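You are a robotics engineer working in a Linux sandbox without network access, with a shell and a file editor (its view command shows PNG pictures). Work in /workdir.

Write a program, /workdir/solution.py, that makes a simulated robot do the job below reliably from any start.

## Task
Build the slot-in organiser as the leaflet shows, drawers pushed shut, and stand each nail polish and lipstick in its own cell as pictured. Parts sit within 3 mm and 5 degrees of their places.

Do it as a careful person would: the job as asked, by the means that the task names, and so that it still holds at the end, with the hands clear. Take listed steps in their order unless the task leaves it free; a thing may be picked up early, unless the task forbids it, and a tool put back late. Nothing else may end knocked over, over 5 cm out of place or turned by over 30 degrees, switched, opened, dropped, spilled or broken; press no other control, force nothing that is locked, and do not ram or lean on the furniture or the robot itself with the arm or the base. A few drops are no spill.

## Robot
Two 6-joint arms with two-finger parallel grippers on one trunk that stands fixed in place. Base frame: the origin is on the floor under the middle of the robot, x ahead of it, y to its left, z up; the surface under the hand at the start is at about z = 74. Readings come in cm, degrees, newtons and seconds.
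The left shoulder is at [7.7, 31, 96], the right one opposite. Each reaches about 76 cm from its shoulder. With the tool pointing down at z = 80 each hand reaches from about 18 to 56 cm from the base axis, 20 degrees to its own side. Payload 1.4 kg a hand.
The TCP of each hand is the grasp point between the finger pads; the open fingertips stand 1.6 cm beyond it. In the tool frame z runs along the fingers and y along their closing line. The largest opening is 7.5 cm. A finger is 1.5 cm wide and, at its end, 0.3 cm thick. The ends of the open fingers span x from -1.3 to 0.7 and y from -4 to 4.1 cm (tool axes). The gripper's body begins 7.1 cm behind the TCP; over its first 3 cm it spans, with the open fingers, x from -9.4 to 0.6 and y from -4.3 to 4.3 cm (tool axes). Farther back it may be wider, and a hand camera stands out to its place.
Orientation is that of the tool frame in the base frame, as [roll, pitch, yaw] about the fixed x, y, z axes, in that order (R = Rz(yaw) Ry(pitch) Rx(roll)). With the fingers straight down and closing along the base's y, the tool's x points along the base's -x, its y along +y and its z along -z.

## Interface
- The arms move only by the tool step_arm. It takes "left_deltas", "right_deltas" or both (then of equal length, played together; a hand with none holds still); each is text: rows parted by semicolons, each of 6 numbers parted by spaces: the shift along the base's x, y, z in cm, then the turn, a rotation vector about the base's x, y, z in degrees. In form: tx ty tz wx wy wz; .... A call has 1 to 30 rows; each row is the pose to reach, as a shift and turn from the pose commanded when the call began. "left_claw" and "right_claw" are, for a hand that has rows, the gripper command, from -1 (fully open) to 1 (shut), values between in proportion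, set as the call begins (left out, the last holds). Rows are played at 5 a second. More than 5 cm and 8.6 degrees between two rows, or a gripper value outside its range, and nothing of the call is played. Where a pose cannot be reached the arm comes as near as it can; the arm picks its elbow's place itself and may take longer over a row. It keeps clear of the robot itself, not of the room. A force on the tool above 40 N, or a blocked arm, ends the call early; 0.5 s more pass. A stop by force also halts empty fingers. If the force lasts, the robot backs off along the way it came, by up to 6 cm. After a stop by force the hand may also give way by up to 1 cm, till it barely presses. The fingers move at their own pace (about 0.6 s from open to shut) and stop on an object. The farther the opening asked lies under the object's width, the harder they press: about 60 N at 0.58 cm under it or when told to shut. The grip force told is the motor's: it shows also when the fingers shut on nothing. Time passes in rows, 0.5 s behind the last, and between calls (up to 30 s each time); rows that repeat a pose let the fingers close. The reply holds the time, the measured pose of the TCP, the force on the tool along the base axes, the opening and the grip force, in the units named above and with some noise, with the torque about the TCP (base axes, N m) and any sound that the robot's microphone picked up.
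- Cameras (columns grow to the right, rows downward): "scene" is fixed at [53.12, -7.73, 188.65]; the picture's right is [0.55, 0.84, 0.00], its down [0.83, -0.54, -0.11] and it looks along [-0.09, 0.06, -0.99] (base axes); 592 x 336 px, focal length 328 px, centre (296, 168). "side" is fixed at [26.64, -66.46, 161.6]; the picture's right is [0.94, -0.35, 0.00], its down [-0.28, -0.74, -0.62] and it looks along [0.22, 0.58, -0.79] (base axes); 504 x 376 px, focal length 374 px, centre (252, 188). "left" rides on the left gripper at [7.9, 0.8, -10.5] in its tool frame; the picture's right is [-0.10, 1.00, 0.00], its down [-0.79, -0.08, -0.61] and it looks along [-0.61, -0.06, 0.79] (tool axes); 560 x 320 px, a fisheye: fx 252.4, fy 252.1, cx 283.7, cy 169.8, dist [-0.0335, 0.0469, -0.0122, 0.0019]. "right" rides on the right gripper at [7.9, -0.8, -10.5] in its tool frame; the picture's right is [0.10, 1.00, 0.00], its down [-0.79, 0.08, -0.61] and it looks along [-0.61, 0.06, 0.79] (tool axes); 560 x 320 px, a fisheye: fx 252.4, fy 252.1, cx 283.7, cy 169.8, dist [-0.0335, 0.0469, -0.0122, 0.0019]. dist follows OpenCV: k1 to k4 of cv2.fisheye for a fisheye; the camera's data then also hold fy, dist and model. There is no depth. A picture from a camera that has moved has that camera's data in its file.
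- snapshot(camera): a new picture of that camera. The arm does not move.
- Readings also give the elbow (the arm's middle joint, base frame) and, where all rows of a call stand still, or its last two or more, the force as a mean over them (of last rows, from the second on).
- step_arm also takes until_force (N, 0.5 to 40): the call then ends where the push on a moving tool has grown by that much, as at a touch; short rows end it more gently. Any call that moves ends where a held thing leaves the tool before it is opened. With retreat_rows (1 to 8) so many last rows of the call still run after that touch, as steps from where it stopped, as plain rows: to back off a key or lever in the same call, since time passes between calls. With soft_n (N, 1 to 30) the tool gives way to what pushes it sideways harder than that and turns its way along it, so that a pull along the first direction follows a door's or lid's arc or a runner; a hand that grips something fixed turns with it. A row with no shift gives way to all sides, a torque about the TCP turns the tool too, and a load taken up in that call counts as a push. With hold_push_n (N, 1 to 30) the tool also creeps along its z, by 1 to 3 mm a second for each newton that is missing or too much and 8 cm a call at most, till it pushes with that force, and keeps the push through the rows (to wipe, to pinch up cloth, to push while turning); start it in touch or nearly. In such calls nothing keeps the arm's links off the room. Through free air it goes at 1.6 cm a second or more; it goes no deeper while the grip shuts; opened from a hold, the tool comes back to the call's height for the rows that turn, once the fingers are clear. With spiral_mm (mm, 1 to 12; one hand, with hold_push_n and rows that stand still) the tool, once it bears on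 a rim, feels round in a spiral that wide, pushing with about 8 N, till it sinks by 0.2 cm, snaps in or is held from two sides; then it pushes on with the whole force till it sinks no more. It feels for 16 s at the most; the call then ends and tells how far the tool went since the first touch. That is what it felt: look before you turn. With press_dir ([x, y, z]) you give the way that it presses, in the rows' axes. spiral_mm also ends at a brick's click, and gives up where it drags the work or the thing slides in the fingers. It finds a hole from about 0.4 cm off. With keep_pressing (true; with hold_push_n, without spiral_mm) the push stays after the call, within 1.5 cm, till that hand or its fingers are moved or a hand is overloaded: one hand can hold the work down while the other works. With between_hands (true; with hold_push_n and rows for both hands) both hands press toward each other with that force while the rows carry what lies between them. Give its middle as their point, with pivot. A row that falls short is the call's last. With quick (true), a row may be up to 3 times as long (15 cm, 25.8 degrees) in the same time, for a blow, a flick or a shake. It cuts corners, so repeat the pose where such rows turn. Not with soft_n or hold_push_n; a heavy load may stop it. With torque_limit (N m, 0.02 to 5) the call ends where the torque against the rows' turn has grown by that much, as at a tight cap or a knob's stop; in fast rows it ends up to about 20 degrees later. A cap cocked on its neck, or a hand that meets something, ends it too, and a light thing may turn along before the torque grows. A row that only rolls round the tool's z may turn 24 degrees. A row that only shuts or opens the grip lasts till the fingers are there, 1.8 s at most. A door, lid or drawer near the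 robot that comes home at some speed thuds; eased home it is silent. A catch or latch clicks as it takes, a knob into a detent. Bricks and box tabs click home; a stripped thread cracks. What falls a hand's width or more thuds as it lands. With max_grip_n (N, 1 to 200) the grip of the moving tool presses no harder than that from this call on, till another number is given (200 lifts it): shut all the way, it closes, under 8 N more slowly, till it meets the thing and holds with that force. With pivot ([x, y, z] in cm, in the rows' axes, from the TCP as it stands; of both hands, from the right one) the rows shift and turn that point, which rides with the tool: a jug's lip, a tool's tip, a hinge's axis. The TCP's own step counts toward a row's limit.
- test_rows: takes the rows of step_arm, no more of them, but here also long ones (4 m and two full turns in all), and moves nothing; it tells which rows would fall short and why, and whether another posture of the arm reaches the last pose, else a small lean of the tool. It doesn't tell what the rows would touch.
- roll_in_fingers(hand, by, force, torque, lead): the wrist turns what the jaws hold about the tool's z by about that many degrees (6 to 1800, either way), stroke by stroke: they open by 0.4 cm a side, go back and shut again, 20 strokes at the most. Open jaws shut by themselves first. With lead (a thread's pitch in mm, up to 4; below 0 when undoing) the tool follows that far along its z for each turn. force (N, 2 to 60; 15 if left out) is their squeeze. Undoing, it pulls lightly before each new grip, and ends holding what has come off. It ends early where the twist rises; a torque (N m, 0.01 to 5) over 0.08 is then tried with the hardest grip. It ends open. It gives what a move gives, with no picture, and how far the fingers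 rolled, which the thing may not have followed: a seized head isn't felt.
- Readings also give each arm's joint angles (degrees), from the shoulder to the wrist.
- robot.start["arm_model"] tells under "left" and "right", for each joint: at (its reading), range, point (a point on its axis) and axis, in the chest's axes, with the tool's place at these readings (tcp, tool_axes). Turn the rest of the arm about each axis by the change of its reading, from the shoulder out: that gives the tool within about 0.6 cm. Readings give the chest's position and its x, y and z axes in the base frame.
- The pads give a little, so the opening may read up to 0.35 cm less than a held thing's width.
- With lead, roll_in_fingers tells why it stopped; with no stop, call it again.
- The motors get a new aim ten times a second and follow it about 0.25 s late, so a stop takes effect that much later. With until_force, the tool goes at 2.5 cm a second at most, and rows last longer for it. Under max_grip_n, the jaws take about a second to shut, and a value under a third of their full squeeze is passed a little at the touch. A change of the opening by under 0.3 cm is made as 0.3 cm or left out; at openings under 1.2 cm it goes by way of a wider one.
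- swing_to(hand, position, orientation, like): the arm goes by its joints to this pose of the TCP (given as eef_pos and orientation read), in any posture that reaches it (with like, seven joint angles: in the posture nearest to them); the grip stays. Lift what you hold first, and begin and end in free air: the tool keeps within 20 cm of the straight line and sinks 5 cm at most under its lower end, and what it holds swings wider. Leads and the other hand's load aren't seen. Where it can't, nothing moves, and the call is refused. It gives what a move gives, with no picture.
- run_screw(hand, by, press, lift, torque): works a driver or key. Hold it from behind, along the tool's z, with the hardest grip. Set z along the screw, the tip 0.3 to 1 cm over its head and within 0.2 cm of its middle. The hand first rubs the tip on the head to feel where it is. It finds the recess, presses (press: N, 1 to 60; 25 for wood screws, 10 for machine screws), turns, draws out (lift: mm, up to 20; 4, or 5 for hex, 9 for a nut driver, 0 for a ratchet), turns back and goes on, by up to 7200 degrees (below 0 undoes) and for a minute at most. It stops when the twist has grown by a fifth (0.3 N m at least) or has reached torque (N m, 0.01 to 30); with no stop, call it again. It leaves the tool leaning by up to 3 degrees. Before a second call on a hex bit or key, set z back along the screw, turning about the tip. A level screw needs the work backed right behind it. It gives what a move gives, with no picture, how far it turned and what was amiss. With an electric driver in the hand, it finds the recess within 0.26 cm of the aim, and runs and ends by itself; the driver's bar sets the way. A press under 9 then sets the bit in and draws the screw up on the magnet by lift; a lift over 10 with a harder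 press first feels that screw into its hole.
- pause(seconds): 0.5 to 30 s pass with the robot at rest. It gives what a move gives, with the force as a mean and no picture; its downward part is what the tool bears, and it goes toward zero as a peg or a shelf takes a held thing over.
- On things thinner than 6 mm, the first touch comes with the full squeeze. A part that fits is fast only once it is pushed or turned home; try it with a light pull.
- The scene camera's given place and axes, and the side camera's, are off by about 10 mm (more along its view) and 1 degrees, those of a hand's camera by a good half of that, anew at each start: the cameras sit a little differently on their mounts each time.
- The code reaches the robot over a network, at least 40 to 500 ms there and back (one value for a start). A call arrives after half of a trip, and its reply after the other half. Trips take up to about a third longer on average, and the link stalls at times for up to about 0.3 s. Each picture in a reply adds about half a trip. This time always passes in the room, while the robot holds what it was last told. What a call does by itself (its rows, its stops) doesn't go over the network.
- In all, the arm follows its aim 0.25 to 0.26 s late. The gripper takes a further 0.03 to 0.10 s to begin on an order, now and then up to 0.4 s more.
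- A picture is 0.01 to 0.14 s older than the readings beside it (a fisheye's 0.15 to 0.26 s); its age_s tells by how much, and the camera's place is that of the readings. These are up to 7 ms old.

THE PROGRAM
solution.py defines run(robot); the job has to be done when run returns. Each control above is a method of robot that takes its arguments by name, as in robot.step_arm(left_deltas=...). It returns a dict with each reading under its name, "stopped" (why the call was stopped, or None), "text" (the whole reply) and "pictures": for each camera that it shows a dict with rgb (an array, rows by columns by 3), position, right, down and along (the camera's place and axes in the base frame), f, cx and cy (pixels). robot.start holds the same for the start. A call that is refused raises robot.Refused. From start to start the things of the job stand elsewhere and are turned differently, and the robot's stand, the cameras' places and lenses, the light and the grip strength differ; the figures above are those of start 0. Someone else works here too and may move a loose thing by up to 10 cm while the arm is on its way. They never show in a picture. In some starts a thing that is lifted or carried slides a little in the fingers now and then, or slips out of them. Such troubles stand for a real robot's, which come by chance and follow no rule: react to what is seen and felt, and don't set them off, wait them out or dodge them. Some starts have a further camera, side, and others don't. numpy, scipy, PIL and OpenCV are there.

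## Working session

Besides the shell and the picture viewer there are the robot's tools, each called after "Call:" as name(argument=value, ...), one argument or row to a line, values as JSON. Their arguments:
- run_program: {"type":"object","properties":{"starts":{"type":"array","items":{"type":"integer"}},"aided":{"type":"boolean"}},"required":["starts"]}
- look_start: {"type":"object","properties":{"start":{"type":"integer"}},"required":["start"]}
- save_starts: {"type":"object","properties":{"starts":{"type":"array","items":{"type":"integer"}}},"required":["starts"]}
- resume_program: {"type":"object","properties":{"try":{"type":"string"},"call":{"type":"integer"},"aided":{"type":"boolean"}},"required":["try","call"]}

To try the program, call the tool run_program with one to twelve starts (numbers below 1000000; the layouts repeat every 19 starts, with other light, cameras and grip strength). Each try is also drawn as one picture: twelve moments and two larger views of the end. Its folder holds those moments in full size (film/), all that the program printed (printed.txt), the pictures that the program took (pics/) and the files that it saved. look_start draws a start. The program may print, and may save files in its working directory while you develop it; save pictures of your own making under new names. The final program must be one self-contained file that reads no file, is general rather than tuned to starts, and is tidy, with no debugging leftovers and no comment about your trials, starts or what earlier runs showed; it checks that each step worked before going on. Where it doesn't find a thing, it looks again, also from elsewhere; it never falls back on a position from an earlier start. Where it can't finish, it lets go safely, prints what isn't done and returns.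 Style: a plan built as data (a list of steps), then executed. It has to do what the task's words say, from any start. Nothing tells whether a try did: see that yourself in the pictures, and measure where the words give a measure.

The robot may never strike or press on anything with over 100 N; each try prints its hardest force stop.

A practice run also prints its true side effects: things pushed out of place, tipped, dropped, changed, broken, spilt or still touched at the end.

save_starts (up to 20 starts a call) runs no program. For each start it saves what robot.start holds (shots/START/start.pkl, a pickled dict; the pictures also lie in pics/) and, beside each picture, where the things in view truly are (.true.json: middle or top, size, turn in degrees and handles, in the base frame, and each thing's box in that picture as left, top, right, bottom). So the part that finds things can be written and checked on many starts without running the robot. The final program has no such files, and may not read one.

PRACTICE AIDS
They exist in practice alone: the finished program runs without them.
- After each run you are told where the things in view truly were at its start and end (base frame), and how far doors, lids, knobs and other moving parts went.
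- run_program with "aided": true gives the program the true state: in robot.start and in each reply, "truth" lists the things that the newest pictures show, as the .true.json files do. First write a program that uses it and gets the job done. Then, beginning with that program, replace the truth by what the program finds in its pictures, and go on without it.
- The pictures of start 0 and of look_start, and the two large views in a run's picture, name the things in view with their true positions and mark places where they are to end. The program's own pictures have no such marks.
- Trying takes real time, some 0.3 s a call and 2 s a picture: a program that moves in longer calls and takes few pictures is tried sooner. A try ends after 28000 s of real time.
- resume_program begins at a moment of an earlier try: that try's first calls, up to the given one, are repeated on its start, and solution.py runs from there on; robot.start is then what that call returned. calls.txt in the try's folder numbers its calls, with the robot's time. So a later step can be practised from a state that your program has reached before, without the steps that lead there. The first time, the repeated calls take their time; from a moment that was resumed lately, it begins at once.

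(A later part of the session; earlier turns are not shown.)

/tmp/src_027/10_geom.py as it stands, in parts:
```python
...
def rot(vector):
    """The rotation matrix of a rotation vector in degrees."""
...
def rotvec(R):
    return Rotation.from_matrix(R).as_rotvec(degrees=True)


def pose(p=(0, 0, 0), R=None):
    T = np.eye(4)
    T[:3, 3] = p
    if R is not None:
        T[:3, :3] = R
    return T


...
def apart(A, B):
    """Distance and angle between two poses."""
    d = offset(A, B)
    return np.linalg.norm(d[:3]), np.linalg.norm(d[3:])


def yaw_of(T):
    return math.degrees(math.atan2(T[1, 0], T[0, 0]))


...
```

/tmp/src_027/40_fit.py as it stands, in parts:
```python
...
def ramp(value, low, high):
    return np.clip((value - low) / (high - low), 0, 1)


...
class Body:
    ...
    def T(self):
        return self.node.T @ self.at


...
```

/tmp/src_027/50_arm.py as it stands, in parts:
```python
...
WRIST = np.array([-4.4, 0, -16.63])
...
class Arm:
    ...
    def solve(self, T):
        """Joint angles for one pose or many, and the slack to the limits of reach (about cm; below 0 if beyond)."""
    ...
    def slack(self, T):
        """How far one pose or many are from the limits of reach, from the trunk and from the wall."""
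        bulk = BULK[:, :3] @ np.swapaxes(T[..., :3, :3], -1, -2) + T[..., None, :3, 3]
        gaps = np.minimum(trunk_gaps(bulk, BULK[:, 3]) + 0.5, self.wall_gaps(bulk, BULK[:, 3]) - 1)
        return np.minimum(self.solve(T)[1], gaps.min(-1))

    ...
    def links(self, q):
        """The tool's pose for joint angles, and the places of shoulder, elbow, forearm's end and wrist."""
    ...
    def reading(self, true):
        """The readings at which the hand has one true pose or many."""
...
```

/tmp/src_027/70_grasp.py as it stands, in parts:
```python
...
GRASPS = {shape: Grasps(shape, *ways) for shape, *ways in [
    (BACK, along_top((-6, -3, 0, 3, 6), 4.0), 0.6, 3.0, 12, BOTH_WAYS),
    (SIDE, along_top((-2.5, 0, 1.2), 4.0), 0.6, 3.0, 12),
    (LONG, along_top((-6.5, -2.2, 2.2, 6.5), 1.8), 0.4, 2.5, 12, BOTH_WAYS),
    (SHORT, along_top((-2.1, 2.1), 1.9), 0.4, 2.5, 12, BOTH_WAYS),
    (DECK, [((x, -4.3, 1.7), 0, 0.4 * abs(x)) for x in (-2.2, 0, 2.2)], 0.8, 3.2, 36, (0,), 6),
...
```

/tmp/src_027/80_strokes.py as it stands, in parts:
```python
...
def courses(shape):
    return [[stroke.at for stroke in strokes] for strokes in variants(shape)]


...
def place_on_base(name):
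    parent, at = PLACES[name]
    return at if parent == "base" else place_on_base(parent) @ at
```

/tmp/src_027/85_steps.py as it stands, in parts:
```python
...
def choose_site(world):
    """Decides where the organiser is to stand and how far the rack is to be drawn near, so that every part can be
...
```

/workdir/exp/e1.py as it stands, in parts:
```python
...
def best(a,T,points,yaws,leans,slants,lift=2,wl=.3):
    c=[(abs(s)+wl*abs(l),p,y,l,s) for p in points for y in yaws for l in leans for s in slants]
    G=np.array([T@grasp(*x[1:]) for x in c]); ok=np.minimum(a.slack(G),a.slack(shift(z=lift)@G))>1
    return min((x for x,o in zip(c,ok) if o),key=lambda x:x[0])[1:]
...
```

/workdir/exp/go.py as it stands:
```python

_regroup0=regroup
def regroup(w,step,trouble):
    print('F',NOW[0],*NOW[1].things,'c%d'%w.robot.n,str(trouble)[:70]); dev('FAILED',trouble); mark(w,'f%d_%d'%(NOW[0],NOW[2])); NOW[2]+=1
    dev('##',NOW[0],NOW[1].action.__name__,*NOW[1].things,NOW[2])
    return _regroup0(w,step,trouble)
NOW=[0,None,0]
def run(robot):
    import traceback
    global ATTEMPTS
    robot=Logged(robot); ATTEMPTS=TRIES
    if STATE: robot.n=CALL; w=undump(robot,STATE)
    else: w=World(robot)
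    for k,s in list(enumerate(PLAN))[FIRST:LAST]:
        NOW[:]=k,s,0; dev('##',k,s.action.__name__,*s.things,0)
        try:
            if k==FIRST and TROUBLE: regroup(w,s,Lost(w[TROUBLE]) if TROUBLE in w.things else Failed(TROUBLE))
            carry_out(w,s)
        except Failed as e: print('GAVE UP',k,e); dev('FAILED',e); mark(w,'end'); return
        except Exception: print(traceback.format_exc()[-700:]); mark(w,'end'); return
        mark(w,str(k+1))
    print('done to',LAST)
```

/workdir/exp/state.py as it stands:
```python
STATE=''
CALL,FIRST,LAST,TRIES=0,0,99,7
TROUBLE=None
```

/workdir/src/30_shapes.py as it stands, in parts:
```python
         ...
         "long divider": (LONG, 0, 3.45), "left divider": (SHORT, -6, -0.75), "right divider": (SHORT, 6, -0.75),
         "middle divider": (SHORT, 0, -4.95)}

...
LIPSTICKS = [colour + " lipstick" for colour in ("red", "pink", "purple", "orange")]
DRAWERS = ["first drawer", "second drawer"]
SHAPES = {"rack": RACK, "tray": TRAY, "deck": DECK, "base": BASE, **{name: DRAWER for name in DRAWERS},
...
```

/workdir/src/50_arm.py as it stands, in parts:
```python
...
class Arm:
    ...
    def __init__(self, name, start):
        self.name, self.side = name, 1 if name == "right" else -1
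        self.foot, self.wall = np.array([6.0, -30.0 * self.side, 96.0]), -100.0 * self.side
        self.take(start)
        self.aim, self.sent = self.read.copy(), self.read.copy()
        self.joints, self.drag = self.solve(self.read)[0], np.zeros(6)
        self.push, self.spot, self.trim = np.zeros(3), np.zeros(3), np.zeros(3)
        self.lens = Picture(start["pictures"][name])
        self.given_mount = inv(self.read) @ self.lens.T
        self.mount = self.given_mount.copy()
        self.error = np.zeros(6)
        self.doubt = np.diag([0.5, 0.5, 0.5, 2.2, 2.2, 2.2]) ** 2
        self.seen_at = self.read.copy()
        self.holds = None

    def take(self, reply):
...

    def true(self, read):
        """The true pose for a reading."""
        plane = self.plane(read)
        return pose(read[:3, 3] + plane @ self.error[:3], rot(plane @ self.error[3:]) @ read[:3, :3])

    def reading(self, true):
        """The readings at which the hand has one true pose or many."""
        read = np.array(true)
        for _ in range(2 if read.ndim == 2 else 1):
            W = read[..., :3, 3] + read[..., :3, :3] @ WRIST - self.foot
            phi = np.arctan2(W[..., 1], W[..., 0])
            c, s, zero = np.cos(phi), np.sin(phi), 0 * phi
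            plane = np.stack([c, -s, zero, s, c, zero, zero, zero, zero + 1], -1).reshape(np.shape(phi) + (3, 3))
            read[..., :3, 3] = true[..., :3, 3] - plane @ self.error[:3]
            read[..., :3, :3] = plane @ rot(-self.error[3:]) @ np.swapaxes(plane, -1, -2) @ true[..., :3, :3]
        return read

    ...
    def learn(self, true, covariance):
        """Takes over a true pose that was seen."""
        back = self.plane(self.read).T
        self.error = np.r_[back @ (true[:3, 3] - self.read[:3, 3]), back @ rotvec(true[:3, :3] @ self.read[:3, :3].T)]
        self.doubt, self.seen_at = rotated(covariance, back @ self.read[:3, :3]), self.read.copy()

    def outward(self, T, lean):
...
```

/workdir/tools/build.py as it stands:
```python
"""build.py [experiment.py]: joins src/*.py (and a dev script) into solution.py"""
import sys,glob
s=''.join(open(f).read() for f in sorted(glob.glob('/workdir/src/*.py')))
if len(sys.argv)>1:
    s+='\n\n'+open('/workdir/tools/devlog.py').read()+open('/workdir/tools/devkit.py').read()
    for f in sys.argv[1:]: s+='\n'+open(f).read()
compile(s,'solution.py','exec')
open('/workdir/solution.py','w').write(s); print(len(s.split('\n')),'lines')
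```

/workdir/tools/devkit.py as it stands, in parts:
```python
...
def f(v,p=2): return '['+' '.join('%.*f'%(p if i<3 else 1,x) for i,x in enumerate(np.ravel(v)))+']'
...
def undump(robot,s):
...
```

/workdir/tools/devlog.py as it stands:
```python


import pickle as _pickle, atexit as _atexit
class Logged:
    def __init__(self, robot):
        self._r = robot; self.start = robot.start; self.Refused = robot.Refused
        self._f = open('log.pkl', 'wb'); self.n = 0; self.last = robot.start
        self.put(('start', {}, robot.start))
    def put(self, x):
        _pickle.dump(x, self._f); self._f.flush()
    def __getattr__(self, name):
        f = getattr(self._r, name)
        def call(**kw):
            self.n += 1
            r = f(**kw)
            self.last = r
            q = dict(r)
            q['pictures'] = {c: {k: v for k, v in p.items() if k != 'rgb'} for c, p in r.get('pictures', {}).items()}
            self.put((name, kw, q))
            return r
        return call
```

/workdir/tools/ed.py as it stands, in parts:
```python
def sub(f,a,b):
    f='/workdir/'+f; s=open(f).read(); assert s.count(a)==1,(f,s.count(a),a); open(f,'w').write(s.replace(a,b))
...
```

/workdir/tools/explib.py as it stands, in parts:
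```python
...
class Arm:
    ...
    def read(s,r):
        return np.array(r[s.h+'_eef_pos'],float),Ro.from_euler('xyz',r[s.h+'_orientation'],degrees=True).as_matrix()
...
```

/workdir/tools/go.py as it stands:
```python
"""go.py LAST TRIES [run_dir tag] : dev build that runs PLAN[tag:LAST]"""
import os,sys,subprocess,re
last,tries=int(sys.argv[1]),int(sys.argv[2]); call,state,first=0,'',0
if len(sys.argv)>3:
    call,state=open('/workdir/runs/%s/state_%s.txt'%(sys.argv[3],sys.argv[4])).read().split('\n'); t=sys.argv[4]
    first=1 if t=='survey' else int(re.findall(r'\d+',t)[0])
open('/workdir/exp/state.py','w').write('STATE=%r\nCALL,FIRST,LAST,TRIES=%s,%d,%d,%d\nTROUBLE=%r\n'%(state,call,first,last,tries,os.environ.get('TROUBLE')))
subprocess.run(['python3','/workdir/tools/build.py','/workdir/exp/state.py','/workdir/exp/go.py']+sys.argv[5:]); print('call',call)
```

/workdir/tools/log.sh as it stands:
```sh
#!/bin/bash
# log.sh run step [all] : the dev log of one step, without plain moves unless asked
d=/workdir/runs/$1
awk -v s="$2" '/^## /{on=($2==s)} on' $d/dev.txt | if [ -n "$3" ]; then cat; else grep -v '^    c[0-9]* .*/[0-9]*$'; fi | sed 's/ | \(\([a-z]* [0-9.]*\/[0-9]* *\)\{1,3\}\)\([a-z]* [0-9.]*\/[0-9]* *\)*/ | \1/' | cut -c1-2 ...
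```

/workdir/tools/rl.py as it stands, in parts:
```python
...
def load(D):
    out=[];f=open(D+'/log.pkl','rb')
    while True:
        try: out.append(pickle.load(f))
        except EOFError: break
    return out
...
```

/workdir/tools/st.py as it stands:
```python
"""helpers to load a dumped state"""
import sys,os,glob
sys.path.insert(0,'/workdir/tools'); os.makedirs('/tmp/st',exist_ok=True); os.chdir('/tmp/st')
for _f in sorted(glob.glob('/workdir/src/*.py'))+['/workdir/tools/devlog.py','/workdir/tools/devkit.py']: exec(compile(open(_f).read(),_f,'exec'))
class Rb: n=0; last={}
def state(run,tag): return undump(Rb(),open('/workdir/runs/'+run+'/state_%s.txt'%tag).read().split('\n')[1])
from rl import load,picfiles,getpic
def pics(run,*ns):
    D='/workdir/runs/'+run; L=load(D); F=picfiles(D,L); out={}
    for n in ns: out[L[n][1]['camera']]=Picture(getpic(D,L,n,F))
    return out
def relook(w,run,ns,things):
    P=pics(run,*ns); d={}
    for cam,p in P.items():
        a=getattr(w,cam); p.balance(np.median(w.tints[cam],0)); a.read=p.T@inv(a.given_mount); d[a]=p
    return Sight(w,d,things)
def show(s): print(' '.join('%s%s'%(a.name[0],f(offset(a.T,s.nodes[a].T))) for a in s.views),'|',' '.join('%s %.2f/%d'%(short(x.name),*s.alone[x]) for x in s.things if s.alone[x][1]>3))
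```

```bash
cd /workdir; grep '^F \|GAVE' runs/027_start24/printed.txt | cut -c1-120; cat > /tmp/a.py <<'E'
exec(open('/workdir/tools/st.py').read())
for tag in ('1','2','4','6','f6_0','f6_1'):
    w=state('027_start24',tag)
    print(tag,'site',None if w.site is None else (f(w.site[:2,3]),round(yaw_of(w.site))),'base',f(w['base'].T[:2,3]),round(yaw_of(w['base'].T)),'errs',f(w.left.error),f(w.right.error))
    if w.site is None: continue
    for name in ['back panel','left side','right side','deck','first drawer','long divider','left divider','right divider']:
        x=w[name]; out=[]
        if x.on is not w['rack'] and x.on is not None: continue
        for arm in w.arms:
            ways=GRASPS[x.shape]
            take=arm.slack(arm.reading(x.T@(ways.turns[:,None,None]@ways.taken))).max((0,2))
            frame=w.site@place_on_base(name); held=ways.turns[:,None]@ways.held
            give=np.max([np.min([arm.slack(arm.reading(frame@(at@held))) for at in c],0) for c in courses(x.shape)],0).max(0)
            out.append('%s %.1f'%(arm.name[0],np.minimum(take,give).max()))
        print('   ',name,*out,end=';')
    print()
E
python3 /tmp/a.py; tools/log.sh 027_start24 6 | head -50
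```

```text
F 6 right side c165 the right side did not slip in
F 6 right side c174 the right side was held in a way that does not reach its place
F 6 right side c199 the right side did not slip in
F 6 right side c208 the right side was held in a way that does not reach its place
F 6 right side c233 the right side did not slip in
F 6 right side c242 the right side was held in a way that does not reach its place
GAVE UP 6 stopped in row 3 (left hand): the arm was blocked; the commanded pose is now the measured one
1 site None base [52.38 -8.43] 80 errs [-0.11 0.69 -0.17 -1.5 5.1 3.3] [-0.18 0.28 -0.02 -2.9 1.9 -0.3]
2 site ('[42.00 0.00]', -60) base [52.38 -8.43] 80 errs [-0.11 0.69 -0.17 -1.5 5.1 3.3] [-0.18 0.28 -0.02 -2.9 1.9 -0.3]
    back panel l 2.8 r -8.0;    left side l 5.6 r -14.4;    right side l 3.1 r -8.8;    deck l -10.5 r 7.5;    first drawer l -3.4 r 7.1;    long divider l 6.5 r -2.6;    left divider l 7.6 r -8.0;    right divider l 5.9 r 0.9;
4 site ('[41.65 0.17]', -56) base [41.76 -0.02] -56 errs [-0.70 0.75 -0.54 -1.3 6.0 2.3] [-0.16 0.34 -0.41 -2.8 1.6 1.0]
    back panel l 6.2 r -2.9;    left side l 6.1 r -11.2;    right side l 1.6 r -5.5;    deck l -10.8 r 7.3;    first drawer l -3.7 r 7.7;    long divider l 6.8 r 1.4;    left divider l 7.7 r -4.6;    right divider l 5.4 r 5.2;
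6 site ('[41.65 0.17]', -56) base [41.72 -0.22] -56 errs [-1.09 1.77 -0.13 -0.4 5.4 3.2] [-0.19 0.72 -1.23 -2.5 0.0 0.8]
    right side l 1.2 r -6.5;    deck l -11.4 r 6.8;    first drawer l -4.3 r 7.9;    long divider l 6.6 r 0.2;    left divider l 7.5 r -5.7;    right divider l 5.0 r 4.2;
f6_0 site ('[41.65 0.17]', -56) base [41.79 -0.30] -56 errs [-1.59 1.53 -1.00 -1.0 4.2 2.8] [-0.48 0.07 -0.73 -2.9 0.7 0.6]
    deck l -12.1 r 7.1;    first drawer l -5.2 r 7.7;    long divider l 6.7 r -0.1;    left divider l 7.0 r -5.6;    right divider l 4.3 r 4.3;
f6_1 site ('[41.65 0.17]', -56) base [41.74 -0.19] -56 errs [-0.29 0.92 -0.83 -0.5 7.7 3.0] [-0.48 0.07 -0.73 -2.9 0.7 0.6]
    right side l 2.6 r -1.8;    deck l -10.0 r 7.1;    first drawer l -2.8 r 7.7;    long divider l 6.9 r -0.1;    left divider l 8.1 r -5.7;    right divider l 6.2 r 4.3;
## 6 fit_in right side 0
  L138 0.2s l[1.01 -1.49 0.85 -1.6 0.5 -0.8] | rigsid 0.99/47 rac 0.95/66 londiv 0.98/50 
     truth rigsid err[-0.15 0.30 -0.01] yaw -90.4/-90 tilt 5.8/5
  L141 0.2s l[-0.03 -0.04 0.15 -0.2 0.1 -0.1] | rigsid 0.79/65 rac 0.94/72 londiv 0.98/40 
     truth rigsid err[-0.13 0.27 -0.00] yaw -90.2/-90 tilt 5.4/5
  L150 0.4s l[0.66 -1.88 1.25 -2.7 -0.2 -1.7] r[0.30 0.18 -0.64 -0.6 0.1 0.4] | rigsid 0.87/67 bas 0.96/226 bacpan 0.94/99 grip[0.01 -0.03 0.15 -0.2 0.0 0.1]
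     truth rigsid err[-0.30 -0.01 -0.03] yaw 33.3/33 tilt 9.6/10 bas err[-0.23 0.17 -0.00] yaw -56.0/-56 tilt 0.2/0
  L153 0.3s l[0.11 -0.06 -0.07 -0.0 0.1 -0.1] r[-0.06 0.01 -0.10 0.0 0.2 0.0] | rigsid 0.86/67 bas 0.94/195 bacpan 0.95/104 grip[0.02 -0.00 0.01 0.0 -0.3 0.0]
     truth rigsid err[-0.26 -0.03 -0.11] yaw 34.3/34 tilt 6.1/7 bas err[-0.23 0.18 -0.01] yaw -56.0/-56 tilt 0.2/0
  L156 0.3s l[-0.01 -0.02 -0.02 0.0 -0.0 -0.0] r[-0.05 -0.01 -0.06 0.0 0.1 -0.0] | rigsid 0.87/67 bas 0.97/197 bacpan 0.95/107 grip[-0.00 0.00 -0.01 0.0 0.1 -0.0]
     truth rigsid err[-0.23 0.02 -0.13] yaw 34.0/34 tilt 5.7/6 bas err[-0.21 0.18 -0.02] yaw -56.0/-56 tilt 0.3/0
  L159 0.3s l[-0.01 0.00 -0.00 -0.0 -0.0 -0.0] r[-0.03 -0.01 -0.04 -0.0 0.1 0.0] | rigsid 0.89/67 bas 0.96/197 bacpan 0.95/107 grip[-0.00 -0.00 0.00 -0.0 0.0 -0.0]
     truth rigsid err[-0.22 0.03 -0.10] yaw 34.0/34 tilt 5.8/6 bas err[-0.21 0.20 -0.02] yaw -56.0/-56 tilt 0.3/0
   stroke spot [0.85 -0.15 5.66] want [1.00 -0.30 6.00] rot [-5.4 0.4 0.0] want [-6.0 0.0 0.0]
   stroke spot [0.84 0.05 5.35] want [1.00 0.15 5.80] rot [-5.8 0.4 0.1] want [-6.0 0.0 0.0]
   stroke spot [0.67 0.02 4.67] want [1.00 0.00 5.30] rot [-1.6 0.5 -0.4] want [0.0 0.0 0.0]
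   stroke spot [0.93 -0.37 4.16] want [0.90 0.00 2.90] rot [-2.1 6.6 -1.0] want [0.0 8.0 0.0]
FAILED the right side did not slip in
== f6_0 call 165 cpu 29
## 6 fit_in right side 1
  L168 0.2s l[0.66 -0.97 0.19 -2.5 -1.4 -2.2] | rigsid 0.93/39 bas 0.87/248 bacpan 0.93/142 grip[-0.04 -0.01 0.12 0.0 0.2 -0.1]
     truth rigsid err[-0.25 0.16 0.23] yaw -89.6/-89 tilt 3.5/4 bas err[-0.24 0.13 -0.02] yaw -56.0/-56 tilt 0.3/0
  L174 0.1s l[0.21 -0.12 0.22 -0.2 0.1 0.1] | rigsid 0.76/62 bas 0.88/238 bacpan 0.94/150 
     truth rigsid err[-0.32 0.17 -0.00] yaw -90.3/-90 tilt 0.0/0 bas err[-0.26 0.21 -0.02] yaw -55.8/-56 tilt 0.2/0
FAILED the right side was held in a way that does not reach its place
== f6_1 call 174 cpu 31
## 6 fit_in right side 2
  L176 0.1s l[-0.24 0.15 -0.05 0.8 -0.1 -0.0] | rigsid 0.82/49 bas 0.84/188 bacpan 0.96/107 
     truth rigsid err[-0.10 0.01 -0.00] yaw -90.8/-90 tilt 0.0/0 bas err[-0.23 0.16 -0.02] yaw -56.1/-56 tilt 0.2/0
  L179 0.1s l[-0.05 0.05 -0.08 0.0 0.0 0.0] | rigsid 0.83/63 bas 0.86/206 bacpan 0.97/118 
     truth rigsid err[-0.11 0.00 -0.00] yaw -90.8/-90 tilt 0.1/0 bas err[-0.22 0.14 -0.02] yaw -56.1/-56 tilt 0.2/0
  L187 0.3s l[0.05 -1.18 0.24 -1.5 -0.7 -0.4] r[0.01 -0.04 -0.02 -0.1 0.0 0.0] | rigsid 0.87/91 bas 0.97/235 bacpan 0.94/108 grip[0.08 -0.04 0.05 -0.3 0.6 0.0]
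     truth rigsid err[-0.19 -0.05 -0.02] yaw 33.5/34 tilt 8.1/9 bas err[-0.20 0.10 -0.02] yaw -56.0/-56 tilt 0.2/0
  L190 0.2s l[0.11 -0.05 -0.02 -0.1 0.1 -0.1] r[-0.00 -0.01 -0.02 -0.1 0.1 0.0] | rigsid 0.86/92 bas 0.95/234 bacpan 0.96/106 grip[0.03 0.00 -0.02 0.0 -0.2 0.0]
     truth rigsid err[-0.26 -0.09 -0.07] yaw 34.1/34 tilt 6.2/7 bas err[-0.23 0.08 -0.03] yaw -56.1/-56 tilt 0.2/0
  L193 0.2s l[0.03 -0.03 -0.00 -0.0 0.0 -0.0] r[0.00 -0.00 -0.02 -0.0 0.0 -0.0] | rigsid 0.83/92 bas 0.86/235 bacpan 0.94/106 grip[-0.00 -0.00 0.01 0.0 0.0 -0.0]
     truth rigsid err[-0.25 -0.08 0.01] yaw 34.1/34 tilt 6.2/7 bas err[-0.23 0.06 -0.03] yaw -56.0/-56 tilt 0.2/0
   stroke spot [0.79 -0.08 5.30] want [1.00 -0.30 6.00] rot [-5.3 0.5 0.0] want [-6.0 0.0 0.0]
   stroke spot [0.77 0.08 5.43] want [1.00 0.15 5.80] rot [-6.2 0.4 0.2] want [-6.0 0.0 0.0]
   stroke spot [0.54 0.03 5.03] want [1.00 0.00 5.30] rot [-1.8 0.2 -0.5] want [0.0 0.0 0.0]
   stroke spot [0.90 -0.52 4.54] want [0.90 0.00 2.90] rot [-3.3 5.6 -1.0] want [0.0 8.0 0.0]
FAILED the right side did not slip in
== f6_2 call 199 cpu 33
## 6 fit_in right side 3
  L202 0.1s l[0.88 -1.17 -0.05 -1.0 -1.2 -0.7] | rigsid 0.94/51 bas 0.83/225 bacpan 0.96/134 grip[-0.03 0.00 0.03 0.1 0.3 -0.0]
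     truth rigsid err[-0.08 -0.02 0.17] yaw -89.6/-89 tilt 1.8/1 bas err[-0.09 0.06 -0.02] yaw -55.9/-56 tilt 0.2/0
  L208 0.1s l[0.19 -0.02 0.12 -0.2 0.1 0.1] | rigsid 0.95/81 bas 0.85/206 bacpan 0.97/121 
     truth rigsid err[-0.12 0.05 -0.00] yaw -90.4/-90 tilt 0.0/0 bas err[-0.09 0.13 -0.02] yaw -55.8/-56 tilt 0.2/0
FAILED the right side was held in a way that does not reach its place
== f6_3 call 208 cpu 34
```

```bash
cd /workdir; tools/log.sh 027_start24 6 all | sed -n '14,45p' | grep -v truth | cut -c1-150; cat > /tmp/a.py <<'E'
exec(open('/workdir/tools/st.py').read())
L=load('/workdir/runs/027_start24')
for n in range(157,166):
    if L[n][0]=='step_arm': print(n,L[n][2]['left_joint angles'],L[n][2]['left_moment'])
E
python3 /tmp/a.py
```

```text
    c147 t323 l n14 at[47.1 -6.7 88.6] off[0.00 -0.05 0.04 -0.2 0.0 -0.1] F[-1 -0 0] w0.49/57
    c148 t328 r n24 at[40.2 -29.4 99.2] off[-0.09 -0.04 -0.25 -0.0 0.3 -0.1] F[1 -1 -1] w7.44/0
  L150 0.4s l[0.66 -1.88 1.25 -2.7 -0.2 -1.7] r[0.30 0.18 -0.64 -0.6 0.1 0.4] | rigsid 0.87/67 bas 0.96/226 bacpan 0.94/99 grip[0.01 -0.03 0.15 -0.2 0
    c151 t332 l n10 at[47.1 -8.9 87.9] off[0.03 0.04 0.04 -0.0 0.0 0.2] F[-2 3 0] w0.49/58
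  L153 0.3s l[0.11 -0.06 -0.07 -0.0 0.1 -0.1] r[-0.06 0.01 -0.10 0.0 0.2 0.0] | rigsid 0.86/67 bas 0.94/195 bacpan 0.95/104 grip[0.02 -0.00 0.01 0.0 -
    c154 t334 l n4 at[47.1 -9.0 87.6] off[-0.00 0.07 -0.16 0.3 -0.0 -0.0] F[-0 0 -1] w0.49/58
  L156 0.3s l[-0.01 -0.02 -0.02 0.0 -0.0 -0.0] r[-0.05 -0.01 -0.06 0.0 0.1 -0.0] | rigsid 0.87/67 bas 0.97/197 bacpan 0.95/107 grip[-0.00 0.00 -0.01 0
    c157 t337 l n4 at[47.1 -9.0 87.6] off[-0.03 0.09 -0.12 0.3 0.0 0.1] F[0 1 -1] w0.49/58
  L159 0.3s l[-0.01 0.00 -0.00 -0.0 -0.0 -0.0] r[-0.03 -0.01 -0.04 -0.0 0.1 0.0] | rigsid 0.89/67 bas 0.96/197 bacpan 0.95/107 grip[-0.00 -0.00 0.00 -
    c160 t339 l n6 at[47.0 -9.0 86.7] off[-0.14 0.01 -0.32 0.3 0.7 0.0] F[-0 0 0] w0.49/58
   stroke spot [0.85 -0.15 5.66] want [1.00 -0.30 6.00] rot [-5.4 0.4 0.0] want [-6.0 0.0 0.0]
    c161 t342 l n9 at[46.9 -8.8 86.4] off[-0.03 -0.16 -0.43 -0.0 0.5 0.0] F[1 -3 -1] w0.49/58
   stroke spot [0.84 0.05 5.35] want [1.00 0.15 5.80] rot [-5.8 0.4 0.1] want [-6.0 0.0 0.0]
    c162 t345 l n11 at[47.0 -9.2 85.7] off[-0.34 -0.00 -0.60 -1.6 -0.4 -0.4] F[1 -2 -1] w0.49/58
   stroke spot [0.67 0.02 4.67] want [1.00 0.00 5.30] rot [-1.6 0.5 -0.4] want [0.0 0.0 0.0]
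    c163 t347 l n9 at[47.9 -9.0 85.5] off[-0.05 -0.16 1.18 -1.1 -2.4 -0.8] F[-2 1 2] w0.49/58
   stroke spot [0.93 -0.37 4.16] want [0.90 0.00 2.90] rot [-2.1 6.6 -1.0] want [0.0 8.0 0.0]
    c164 t349 l n3 at[47.9 -9.2 86.2] off[-0.01 -0.19 0.64 -0.1 -0.4 -0.2] F[-2 2 0] w0.49/58
    c165 t351 l n9 at[47.5 -9.0 87.7] off[-0.35 0.27 -0.04 0.2 0.1 -0.2] F[0 0 -1] w0.49/58
FAILED the right side did not slip in
== f6_0 call 165 cpu 29
## 6 fit_in right side 1
    c166 t360 l n30 at[50.8 -1.9 91.5] off[-6.33 -3.93 9.20 18.5 -43.8 -59.0] F[-5 2 -1] w0.49/58
    c167 t364 l n19 at[57.1 1.9 82.4] off[0.02 -0.14 0.14 -0.1 -0.2 0.2] F[-2 1 0] w0.49/58
  L168 0.2s l[0.66 -0.97 0.19 -2.5 -1.4 -2.2] | rigsid 0.93/39 bas 0.87/248 bacpan 0.93/142 grip[-0.04 -0.01 0.12 0.0 0.2 -0.1]
    c169 t367 l n8 at[56.1 2.5 80.2] off[-0.07 -0.18 -0.13 0.0 -0.0 -0.2] F[2 -1 -0] w0.49/57
    c170 t369 l n5 at[56.1 2.5 80.0] off[-0.10 -0.14 0.13 -0.0 0.1 -0.1] F[-1 -1 3] w0.49/58
157 [57.0, 66.4, 0.0, 39.5, 63.1, 125.6, -92.4] [-0.04, -0.02, 0.02]
160 [57.0, 67.3, 0.0, 39.5, 62.8, 125.2, -92.3] [0.01, 0.0, 0.01]
161 [57.0, 65.7, 0.0, 43.5, 60.0, 125.1, -92.3] [-0.03, -0.03, 0.0]
162 [57.2, 75.7, 0.0, 24.6, 72.9, 125.1, -92.6] [-0.07, -0.05, -0.04]
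163 [54.9, 75.6, 0.0, 22.5, 73.4, 119.0, -95.6] [0.12, -0.02, 0.08]
164 [55.2, 76.3, 0.0, 19.8, 75.0, 119.3, -95.5] [0.0, -0.01, 0.0]
165 [55.3, 74.1, 0.0, 20.7, 76.6, 119.3, -95.6] [0.02, -0.02, 0.0]
```

```bash
cd /workdir; ls st; cat > /tmp/a.py <<'E'
import sys
exec(open('/workdir/tools/st.py').read())
def report(w):
    out=[]
    for name in ['back panel','left side','right side','deck','first drawer','second drawer','long divider','left divider','right divider','middle divider']:
        x=w[name]; best=[]
        T=w.rack_near@x.at if x.on is w['rack'] else x.T
        for arm in w.arms:
            ways=GRASPS[x.shape]
            take=arm.slack(arm.reading(T@(ways.turns[:,None,None]@ways.taken))).max((0,2))
            frame=w.site@place_on_base(name); held=ways.turns[:,None]@ways.held
            give=np.max([np.min([arm.slack(arm.reading(frame@(at@held))) for at in c],0) for c in courses(x.shape)],0).max(0)
            k=np.argmax(np.minimum(take+1,give)-0.3*ways.costs); best.append((min(take[k]+1,give[k]),arm.name[0],take[k],give[k]))
        out.append('%s%.0f/%.0f'%max(best)[1:])
    return ' '.join(out)
import time
for n in map(int,sys.argv[1:]):
    for m in (2.2,3.2,4.2):
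        w=undump(Rb(),open('/workdir/st/%d/s.txt'%n).read().split('\n')[1]); w.rack_home=w['rack'].T
        AMPLE=m; t=time.process_time(); choose_site(w)
        print(n,m,'site(%.0f,%.0f|%.0f) pull %.0f'%(*w.site[:2,3],yaw_of(w.site),apart(w.rack_near,w.rack_home)[0]),report(w),'%.0fs'%(time.process_time()-t),flush=True)
E
(python3 /tmp/a.py 0 1 2 3 4 5 6 7 8 9 > /tmp/o1 &  python3 /tmp/a.py 10 11 12 13 14 15 16 17 18 > /tmp/o2; wait); cat /tmp/o1 /tmp/o2
```

```text
0
1
10
11
12
13
14
15
16
17
18
2
3
4
5
6
7
8
9
0 2.2 site(39,0|-90) pull 7 l7/8 l5/7 l7/7 r6/7 r4/3 r7/3 l7/9 l7/8 l9/8 l7/9 5s
0 3.2 site(40,0|-90) pull 9 l7/8 l5/6 l6/6 r5/7 r4/5 r7/5 l7/8 l7/8 l8/8 l7/8 6s
0 4.2 site(40,0|-105) pull 9 l6/7 l5/6 l7/7 r5/7 r3/5 r8/5 l8/8 l7/8 l9/8 l7/8 5s
1 2.2 site(38,-8|-120) pull 0 l6/4 l5/6 l8/4 r5/7 r10/4 r4/3 r5/6 l5/8 l9/7 l7/9 5s
1 3.2 site(40,-6|-90) pull 0 l6/7 l6/7 l6/3 r5/7 r10/4 r3/4 r7/10 l6/8 r8/8 l7/8 6s
1 4.2 site(42,-8|-105) pull 15 r11/11 l5/6 l7/5 r5/6 r10/7 r4/5 r11/11 r7/8 r9/10 r7/8 6s
2 2.2 site(44,4|-90) pull 14 l5/6 l4/5 l5/6 r5/6 r4/4 r7/7 l6/8 l8/9 l5/8 l7/7 4s
2 3.2 site(44,4|-90) pull 15 l5/6 l4/5 l4/5 r5/6 r4/4 r7/7 l6/8 l9/9 l5/8 l7/7 4s
2 4.2 site(44,4|-90) pull 14 l5/6 l4/5 l5/6 r5/6 r4/4 r7/7 l6/8 l8/9 l5/8 l7/7 9s
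3 2.2 site(38,-6|-120) pull 4 l6/3 l6/6 l9/3 r4/5 r2/5 r7/3 r6/7 l6/7 l10/6 l8/8 7s
3 3.2 site(40,-6|-105) pull 9 l5/5 l5/6 l8/3 r4/5 r2/4 r6/5 r9/10 l5/8 r8/9 r8/9 7s
3 4.2 site(38,-6|-120) pull 4 l6/3 l6/6 l9/3 r4/5 r2/5 r7/3 r6/7 l6/7 l10/6 l8/8 13s
4 2.2 site(42,0|-90) pull 14 l4/6 l4/6 l4/5 r5/6 r3/5 r9/6 l5/6 l7/9 l7/7 l6/7 5s
4 3.2 site(42,0|-90) pull 15 l4/6 l4/6 l4/5 r5/6 r3/5 r9/6 l5/6 l7/9 l7/7 l6/7 5s
4 4.2 site(42,0|-90) pull 15 l4/6 l4/6 l4/5 r5/6 r3/5 r9/6 l5/6 l7/9 l7/7 l6/7 5s
5 2.2 site(40,0|-90) pull 8 l6/7 l5/7 l6/7 r6/7 r-4/4 r8/5 l6/8 l8/9 l7/9 l6/9 5s
5 3.2 site(40,0|-90) pull 8 l6/7 l5/7 l6/7 r6/7 r-4/4 r8/5 l6/8 l8/9 l7/9 l6/9 6s
5 4.2 site(42,0|-90) pull 9 l5/7 l5/6 l6/7 r6/7 r-4/6 r8/6 l6/7 l8/9 l7/8 l7/8 6s
6 2.2 site(42,0|-90) pull 13 l6/7 l5/6 l6/6 r5/7 r4/5 l5/6 l7/8 l7/7 l8/8 l7/8 5s
6 3.2 site(42,0|-90) pull 15 l6/7 l5/6 l6/6 r5/7 r4/5 l5/6 l7/8 l7/7 l8/10 l7/8 5s
6 4.2 site(42,0|-90) pull 15 l6/7 l5/6 l6/6 r5/7 r4/5 l5/6 l7/8 l7/7 l8/10 l7/8 5s
7 2.2 site(48,-12|-135) pull 15 r4/10 l4/3 l8/3 r3/6 r1/3 r5/6 r10/10 r5/5 r9/9 r10/8 5s
7 3.2 site(48,-12|-135) pull 15 r4/10 l4/3 l8/3 r3/6 r1/3 r5/6 r10/10 r5/5 r9/9 r10/8 9s
7 4.2 site(48,-10|-135) pull 15 r4/10 l4/4 l8/5 r3/5 r1/2 r5/5 r10/10 l4/6 r9/8 l6/8 9s
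8 2.2 site(38,-6|-105) pull 5 l6/7 l6/7 l8/4 r4/6 r6/4 r4/3 r7/9 l7/7 r6/7 l8/7 5s
8 3.2 site(39,-6|-105) pull 6 l5/6 l6/7 l8/4 r4/5 r6/5 r4/4 r8/9 l6/8 r7/8 l8/8 6s
8 4.2 site(39,-8|-135) pull 16 r6/7 l4/5 l10/5 r4/5 r5/6 r3/4 r8/8 l5/6 l10/8 l7/8 6s
9 2.2 site(40,4|-90) pull 9 l6/8 l4/6 l5/6 r6/8 r4/4 l9/5 l7/8 l8/10 l6/9 l7/7 6s
9 3.2 site(40,4|-90) pull 10 l6/8 l4/6 l5/6 r6/8 r4/4 l9/5 l7/8 l9/10 l7/9 l7/7 6s
9 4.2 site(40,6|-90) pull 10 l6/7 l4/6 l5/7 r6/7 r4/4 l9/5 l7/9 l9/10 l7/8 l7/8 6s
10 2.2 site(42,4|-90) pull 12 l6/7 l5/6 l6/7 r5/7 r3/5 r7/6 l6/7 l8/9 l7/8 l6/7 5s
10 3.2 site(42,2|-90) pull 14 l5/6 l5/6 l5/7 r5/6 r4/5 r7/6 l6/8 l8/10 l6/8 l6/8 5s
10 4.2 site(42,4|-90) pull 15 l6/7 l5/6 l6/7 r5/7 r3/5 r7/6 l6/7 l8/10 l7/8 l6/7 5s
11 2.2 site(40,-16|-135) pull 15 r9/10 l7/7 l10/3 r5/6 l2/4 r9/5 r11/11 l7/9 r11/9 r7/8 5s
11 3.2 site(40,-16|-135) pull 15 r9/10 l7/7 l10/3 r5/6 l2/4 r9/5 r11/11 l7/9 r11/9 r7/8 5s
11 4.2 site(40,-16|-135) pull 15 r9/10 l7/7 l10/3 r5/6 l2/4 r9/5 r11/11 l7/9 r11/9 r7/8 11s
12 2.2 site(44,2|-90) pull 15 l6/7 l4/5 l4/6 r5/5 r4/5 l10/8 l7/7 l9/10 l6/7 l7/8 5s
12 3.2 site(44,2|-90) pull 15 l6/7 l4/5 l4/6 r5/5 r4/5 l10/8 l7/7 l9/10 l6/7 l7/8 5s
12 4.2 site(44,4|-90) pull 15 l6/7 l4/5 l5/6 r4/5 r3/5 l10/8 l7/8 l9/11 l6/8 l7/9 5s
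13 2.2 site(48,-12|-135) pull 15 r3/11 l5/4 l9/3 r4/6 r3/4 r5/6 r9/11 l5/7 r10/8 l8/7 4s
13 3.2 site(48,-12|-135) pull 15 r3/11 l5/4 l9/3 r4/6 r3/4 r5/6 r9/11 l5/7 r10/8 l8/7 9s
13 4.2 site(48,-12|-135) pull 15 r3/11 l5/4 l9/3 r4/6 r3/4 r5/6 r9/11 l5/7 r10/8 l8/7 9s
14 2.2 site(39,-4|-90) pull 9 l7/8 l7/8 l8/3 r4/5 r-2/4 r4/4 l8/9 l7/8 r7/8 l9/8 6s
14 3.2 site(42,-6|-105) pull 9 l5/5 l6/7 l8/4 r3/5 r-2/5 r5/7 r6/10 l6/8 r7/8 l8/10 6s
14 4.2 site(39,-4|-90) pull 9 l7/8 l7/8 l8/3 r4/5 r-2/4 r4/4 l8/9 l7/8 r7/8 l9/8 11s
15 2.2 site(40,-16|-135) pull 15 r8/10 l6/6 l11/3 r3/3 r1/2 r3/4 r11/11 r8/8 r11/10 r8/9 6s
15 3.2 site(39,-16|-135) pull 15 r8/9 l6/7 l11/3 r3/4 r1/2 r3/5 r10/10 r8/9 r11/9 r8/9 12s
15 4.2 site(40,-16|-135) pull 15 r8/10 l6/6 l11/3 r3/3 r1/2 r3/4 r11/11 r8/8 r11/10 r8/9 12s
16 2.2 site(39,-4|-90) pull 9 l7/8 l6/7 l7/3 r5/6 r3/3 r6/3 l8/9 l7/9 r6/8 l8/8 5s
16 3.2 site(40,-4|-90) pull 9 l7/8 l6/8 l7/4 r5/6 r3/5 r6/5 l8/8 l7/8 r8/9 l7/9 5s
16 4.2 site(42,-6|-105) pull 9 l4/5 l5/7 l7/5 r4/6 r3/5 r7/6 r7/10 l6/7 r8/10 l7/9 5s
17 2.2 site(40,2|-90) pull 8 l6/7 l4/5 l5/6 r5/6 r3/4 r7/4 l8/9 l9/10 l7/7 l7/8 5s
17 3.2 site(40,2|-90) pull 8 l6/7 l4/5 l5/6 r5/6 r3/4 r7/4 l8/9 l9/10 l7/7 l7/8 6s
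17 4.2 site(42,4|-75) pull 9 l7/7 l4/6 l5/5 r5/6 r3/4 r6/6 l7/8 l9/10 l6/7 l7/8 6s
18 2.2 site(42,-2|-90) pull 15 l4/6 l4/6 l5/4 r5/7 r4/5 r7/6 l5/6 l6/9 l6/7 l5/7 5s
18 3.2 site(42,-2|-90) pull 16 l5/6 l4/6 l5/4 r5/7 r4/5 r7/6 l5/6 l6/9 l6/7 l5/7 5s
18 4.2 site(42,-2|-90) pull 16 l5/6 l4/6 l5/4 r5/7 r4/5 r7/6 l5/6 l6/9 l6/7 l5/7 9s
```

```bash
cd /workdir; cat > /tmp/a.py <<'E'
exec(open('/workdir/tools/st.py').read())
w=state('027_start24','1')
D=[]
for p in glob.glob('/workdir/runs/027*/errs.txt')+glob.glob('/workdir/runs/026*/errs.txt'):
    rows=[l.split() for l in open(p)]
    for a in w.arms:
        R=np.array([list(map(float,r[1:])) for r in rows if r[0]==a.name[0]])
        if len(R)>5:
            T=np.array([a.links(q)[0] for q in R[:,2:8]])
            D.append((R[:,0],R[:,2:8],T,R[:,8:14]))
def ev(pred,label):
    E=[]
    for far,q,T,e in D:
        for i in range(3,len(e)):
            if far[i]>12: E.append(e[i]-pred(q[:i],T[:i],e[:i],q[i],T[i]))
    E=np.array(E); n=np.linalg.norm(E[:,:3],axis=1); r=np.linalg.norm(E[:,3:],axis=1)
    print(label,len(E),'rms',E.std(0).round(2),'pos p50/90/99 %.2f %.2f %.2f'%tuple(np.percentile(n,[50,90,99])),'rot %.2f %.2f %.2f'%tuple(np.percentile(r,[50,90,99])),flush=True)
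ev(lambda q,T,e,q1,T1:e[-1],'last')
ev(lambda q,T,e,q1,T1:e.mean(0),'mean')
def nw(sq,tau,p=2):
    def pred(q,T,e,q1,T1):
        d=(((q-q1)/sq)**2).sum(1)+np.arange(len(e))[::-1]/tau
        k=1/(0.3+d)**p; return k@e/k.sum()
    return pred
def gp(sq,noise,tau):
    def pred(q,T,e,q1,T1):
        t=np.arange(len(e)+1); Q=np.vstack([q,q1])/sq
        K=np.exp(-0.5*cdist(Q,Q)**2)*np.exp(-np.abs(t[:,None]-t)/tau)+1+0.15*np.exp(-cdist(Q,Q)*4-np.abs(t[:,None]-t)/3)
        return K[-1,:-1]@np.linalg.solve(K[:-1,:-1]+noise*np.eye(len(e)),e)
    return pred
for s in ([20,30,40,40,30,60],[20,30,40,40,30,200],[15,40,60,60,40,90]):
    ev(nw(np.array(s),60),'nw %s'%s)
    ev(gp(2*np.array(s),0.03,150),'gp %s'%s)
E
OMP_NUM_THREADS=1 python3 /tmp/a.py
```

```text
last 944 rms [0.39 0.53 0.36 0.88 0.97 0.68] pos p50/90/99 0.52 1.16 2.18 rot 1.01 2.20 4.21
mean 944 rms [0.34 0.4  0.29 0.71 0.74 0.66] pos p50/90/99 0.42 0.90 1.67 rot 0.83 1.86 3.60
nw [20, 30, 40, 40, 30, 60] 944 rms [0.27 0.32 0.24 0.57 0.6  0.57] pos p50/90/99 0.30 0.72 1.48 rot 0.65 1.48 3.43
gp [20, 30, 40, 40, 30, 60] 944 rms [0.26 0.31 0.23 0.57 0.62 0.59] pos p50/90/99 0.28 0.70 1.55 rot 0.66 1.54 3.43
nw [20, 30, 40, 40, 30, 200] 944 rms [0.27 0.31 0.24 0.57 0.6  0.57] pos p50/90/99 0.31 0.71 1.50 rot 0.65 1.49 3.47
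gp [20, 30, 40, 40, 30, 200] 944 rms [0.27 0.3  0.23 0.56 0.59 0.57] pos p50/90/99 0.29 0.68 1.55 rot 0.63 1.48 3.33
nw [15, 40, 60, 60, 40, 90] 944 rms [0.27 0.31 0.24 0.57 0.63 0.59] pos p50/90/99 0.31 0.68 1.47 rot 0.67 1.53 3.47
gp [15, 40, 60, 60, 40, 90] 944 rms [0.26 0.3  0.24 0.57 0.63 0.59] pos p50/90/99 0.29 0.68 1.57 rot 0.66 1.52 3.25
```

```bash
cd /workdir; cat > /tmp/b.py <<'E'
exec(open('/tmp/a.py').read().split("def ev")[0])
def ev(pred,label,lo,hi):
    E=[]
    for far,q,T,e in D:
        for i in range(1,len(e)):
            if lo<far[i]<hi: E.append(e[i]-pred(T[:i],e[:i],T[i]))
    E=np.array(E); n=np.linalg.norm(E[:,:3],axis=1); r=np.linalg.norm(E[:,3:],axis=1)
    print(label,lo,hi,len(E),'rms',E.std(0).round(2),'pos %.2f %.2f %.2f'%tuple(np.percentile(n,[50,90,99])),'rot %.2f %.2f %.2f'%tuple(np.percentile(r,[50,90,99])),flush=True)
def nw(sr,sp,tau,a,b):
    def pred(T,e,T1):
        d=(((T-T1)[:,:3]/(sr,sr,sr,sp))**2).sum((1,2))
        k=1/(0.3+d+np.arange(len(e))[::-1]/tau)**2; return e[-1]+ramp(d[-1],a,b)*(k@e/k.sum()-e[-1])
    return pred
for lo,hi in ((2,7),(7,14),(14,200)):
    ev(lambda T,e,T1:e[-1],'last',lo,hi)
    for a in ((0.7,15,60,0.3,1.5),(1.4,15,60,0.3,1.5),(1.0,20,60,0.2,0.8),(1.4,15,60,-1,0)): ev(nw(*a),str(a),lo,hi)
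E
OMP_NUM_THREADS=1 python3 /tmp/b.py
```

```text
last 2 7 1288 rms [0.07 0.1  0.12 0.26 0.25 0.18] pos 0.09 0.21 0.60 rot 0.15 0.41 1.76
(0.7, 15, 60, 0.3, 1.5) 2 7 1288 rms [0.07 0.11 0.1  0.24 0.26 0.19] pos 0.09 0.21 0.58 rot 0.15 0.41 1.64
(1.4, 15, 60, 0.3, 1.5) 2 7 1288 rms [0.06 0.1  0.1  0.24 0.26 0.16] pos 0.09 0.20 0.50 rot 0.15 0.40 1.52
(1.0, 20, 60, 0.2, 0.8) 2 7 1288 rms [0.07 0.11 0.1  0.24 0.27 0.18] pos 0.09 0.21 0.54 rot 0.15 0.41 1.69
(1.4, 15, 60, -1, 0) 2 7 1288 rms [0.09 0.12 0.12 0.27 0.32 0.23] pos 0.12 0.26 0.60 rot 0.24 0.62 1.74
last 7 14 278 rms [0.27 0.31 0.37 0.76 0.78 0.75] pos 0.26 0.83 1.93 rot 0.64 2.15 4.25
(0.7, 15, 60, 0.3, 1.5) 7 14 278 rms [0.28 0.29 0.29 0.53 0.71 0.72] pos 0.25 0.77 1.63 rot 0.60 1.66 4.02
(1.4, 15, 60, 0.3, 1.5) 7 14 278 rms [0.25 0.27 0.29 0.55 0.72 0.71] pos 0.26 0.69 1.65 rot 0.62 1.73 4.00
(1.0, 20, 60, 0.2, 0.8) 7 14 278 rms [0.27 0.29 0.29 0.54 0.72 0.71] pos 0.25 0.73 1.61 rot 0.60 1.65 4.02
(1.4, 15, 60, -1, 0) 7 14 278 rms [0.27 0.28 0.29 0.54 0.71 0.7 ] pos 0.26 0.72 1.65 rot 0.61 1.67 4.00
last 14 200 955 rms [0.39 0.52 0.35 0.86 0.96 0.69] pos 0.51 1.14 2.11 rot 1.01 2.20 4.21
(0.7, 15, 60, 0.3, 1.5) 14 200 955 rms [0.27 0.33 0.25 0.57 0.64 0.6 ] pos 0.31 0.75 1.54 rot 0.67 1.63 3.28
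(1.4, 15, 60, 0.3, 1.5) 14 200 955 rms [0.27 0.31 0.25 0.58 0.66 0.61] pos 0.30 0.72 1.50 rot 0.69 1.67 3.29
(1.0, 20, 60, 0.2, 0.8) 14 200 955 rms [0.27 0.33 0.25 0.58 0.64 0.6 ] pos 0.31 0.75 1.53 rot 0.66 1.67 3.30
(1.4, 15, 60, -1, 0) 14 200 955 rms [0.27 0.31 0.25 0.58 0.66 0.61] pos 0.30 0.72 1.50 rot 0.69 1.67 3.29
```

```bash
cd /workdir; cat tools/ed.py; cat > /tmp/e.py <<'E'
exec(open('/workdir/tools/ed.py').read())
sub('50_arm','''        self.error = np.zeros(6)
        self.doubt = np.diag([0.5, 0.5, 0.5, 2.2, 2.2, 2.2]) ** 2
        self.seen_at = self.read.copy()
        self.holds = None
''','''        self.looks, self.errors = np.zeros((0, 4, 4)), np.zeros((0, 6))
        self.doubt = np.diag([0.5, 0.5, 0.5, 2.2, 2.2, 2.2]) ** 2
        self.seen_at = self.read.copy()
        self.holds, self.adrift = None, False
''')
sub('50_arm','''    def true(self, read):
        """The true pose for a reading."""
        plane = self.plane(read)
        return pose(read[:3, 3] + plane @ self.error[:3], rot(plane @ self.error[3:]) @ read[:3, :3])
''','''    def error(self, read):
        """The error to expect at one reading or amid many, in the axes of the arm's plane: near the last look the
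        one seen there, else a mean in which recent looks from like poses count most."""
        if not len(self.looks):
            return np.zeros(6)
        unlike = (((self.looks - read.reshape(-1, 4, 4).mean(0))[:, :3] / (1.4, 1.4, 1.4, 15)) ** 2).sum((1, 2))
        weights = 1 / (0.3 + unlike + np.arange(len(unlike))[::-1] / 60) ** 2
        return self.errors[-1] + ramp(unlike[-1], 0.3, 1.5) * (weights @ self.errors / weights.sum() - self.errors[-1])

    def true(self, read):
        """The true pose for a reading."""
        plane, error = self.plane(read), self.error(read)
        return pose(read[:3, 3] + plane @ error[:3], rot(plane @ error[3:]) @ read[:3, :3])
''')
sub('50_arm','''        for _ in range(2 if read.ndim == 2 else 1):
            W = read[..., :3, 3] + read[..., :3, :3] @ WRIST - self.foot
''','''        for _ in range(3 if read.ndim == 2 else 1):
            W, error = read[..., :3, 3] + read[..., :3, :3] @ WRIST - self.foot, self.error(read)
''')
sub('50_arm','plane @ self.error[:3]\n            read[..., :3, :3] = plane @ rot(-self.error[3:])','plane @ error[:3]\n            read[..., :3, :3] = plane @ rot(-error[3:])')
sub('50_arm','''        self.error = np.r_[back @ (true[:3, 3] - self.read[:3, 3]), back @ rotvec(true[:3, :3] @ self.read[:3, :3].T)]
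''','''        error = np.r_[back @ (true[:3, 3] - self.read[:3, 3]), back @ rotvec(true[:3, :3] @ self.read[:3, :3].T)]
        self.looks, self.errors = np.vstack([self.looks, self.read[None]]), np.vstack([self.errors, error])
''')
E
python3 /tmp/e.py; grep -n "\.error\b" src/*.py tools/*.py exp/go.py | grep -v "^src/50"; grep -n "def ramp" src/*
```

```text
def sub(f,a,b):
    f='/workdir/'+f; s=open(f).read(); assert s.count(a)==1,(f,s.count(a),a); open(f,'w').write(s.replace(a,b))
def between(f,a,b,new):
    """replaces from the start of a up to the start of b (b=None: end)"""
    f='/workdir/'+f; s=open(f).read(); assert s.count(a)==1,(f,s.count(a),a); i=s.index(a); j=len(s) if b is None else s.index(b,i+1)
    open(f,'w').write(s[:i]+new+s[j:])
tools/devkit.py:83:    far=apart(self.seen_at,self.read); e=self.error; _learn0(self,true,cov)
tools/devkit.py:84:    print(self.name[0],*np.r_[far,self.solve(self.read)[0],self.error,self.error-e].round(2),file=_errs,flush=True)
src/40_fit.py:11:def ramp(value, low, high):Traceback (most recent call last):
  File "/tmp/e.py", line 2, in <module>
    sub('50_arm','''        self.error = np.zeros(6)
    ~~~^^^^^^^^^^^^^^^^^^^^^^^^^^^^^^^^^^^^^^^^^^^^^
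            self.doubt = np.diag([0.5, 0.5, 0.5, 2.2, 2.2, 2.2]) ** 2
            ^^^^^^^^^^^^^^^^^^^^^^^^^^^^^^^^^^^^^^^^^^^^^^^^^^^^^^^^^
    ...<5 lines>...
            self.holds, self.adrift = None, False
            ^^^^^^^^^^^^^^^^^^^^^^^^^^^^^^^^^^^^^
    ''')
    ^^^^
  File "<string>", line 2, in sub
FileNotFoundError: [Errno 2] No such file or directory: '/workdir/50_arm'
```

```bash
cd /workdir; cat > tools/ed.py <<'E'
def _p(f): return '/workdir/'+(f if '/' in f else 'src/%s.py'%f)
def sub(f,a,b):
    f=_p(f); s=open(f).read(); assert s.count(a)==1,(f,s.count(a),a); open(f,'w').write(s.replace(a,b))
def between(f,a,b,new):
    """replaces from the start of a up to the start of b (b=None: end)"""
    f=_p(f); s=open(f).read(); assert s.count(a)==1,(f,s.count(a),a); i=s.index(a); j=len(s) if b is None else s.index(b,i+1)
    open(f,'w').write(s[:i]+new+s[j:])
E
python3 /tmp/e.py; ls runs/026_start12/L01[2-5]*; grep '^F \|GAVE' runs/026_start12/printed.txt; python3 - <<'E'
import cv2,numpy as np,glob
a=sorted(glob.glob('/workdir/runs/026_start12/L01[3]*[0-9].jpg'))[:2]+['/workdir/runs/027_start35/L0636.jpg','/workdir/runs/027_start35/L0643.jpg']
ims=[cv2.resize(cv2.imread(p)[:640],None,fx=.7,fy=.7,interpolation=cv2.INTER_AREA) for p in a]; print(a)
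cv2.imwrite('/workdir/v/a.jpg',np.vstack([np.hstack(ims[:2]),np.hstack(ims[2:])]),[1,90])
E
```

```text
runs/026_start12/L0121.jpg
runs/026_start12/L0124.jpg
runs/026_start12/L0124w.jpg
runs/026_start12/L0131.jpg
runs/026_start12/L0133.jpg
runs/026_start12/L0136.jpg
runs/026_start12/L0144.jpg
runs/026_start12/L0147.jpg
runs/026_start12/L0158.jpg
F 5 left side c128 stopped in row 5 (left hand): the held thing left the tool; the comman
F 16 rack c437 the rack cannot be dragged to its place
F 16 rack c437 the rack cannot be dragged to its place
F 16 rack c437 the rack cannot be dragged to its place
F 16 rack c437 the rack cannot be dragged to its place
F 16 rack c437 the rack cannot be dragged to its place
F 16 rack c437 the rack cannot be dragged to its place
GAVE UP 16 the rack cannot be dragged to its place
['/workdir/runs/026_start12/L0131.jpg', '/workdir/runs/026_start12/L0133.jpg', '/workdir/runs/027_start35/L0636.jpg', '/workdir/runs/027_start35/L0643.jpg']
```

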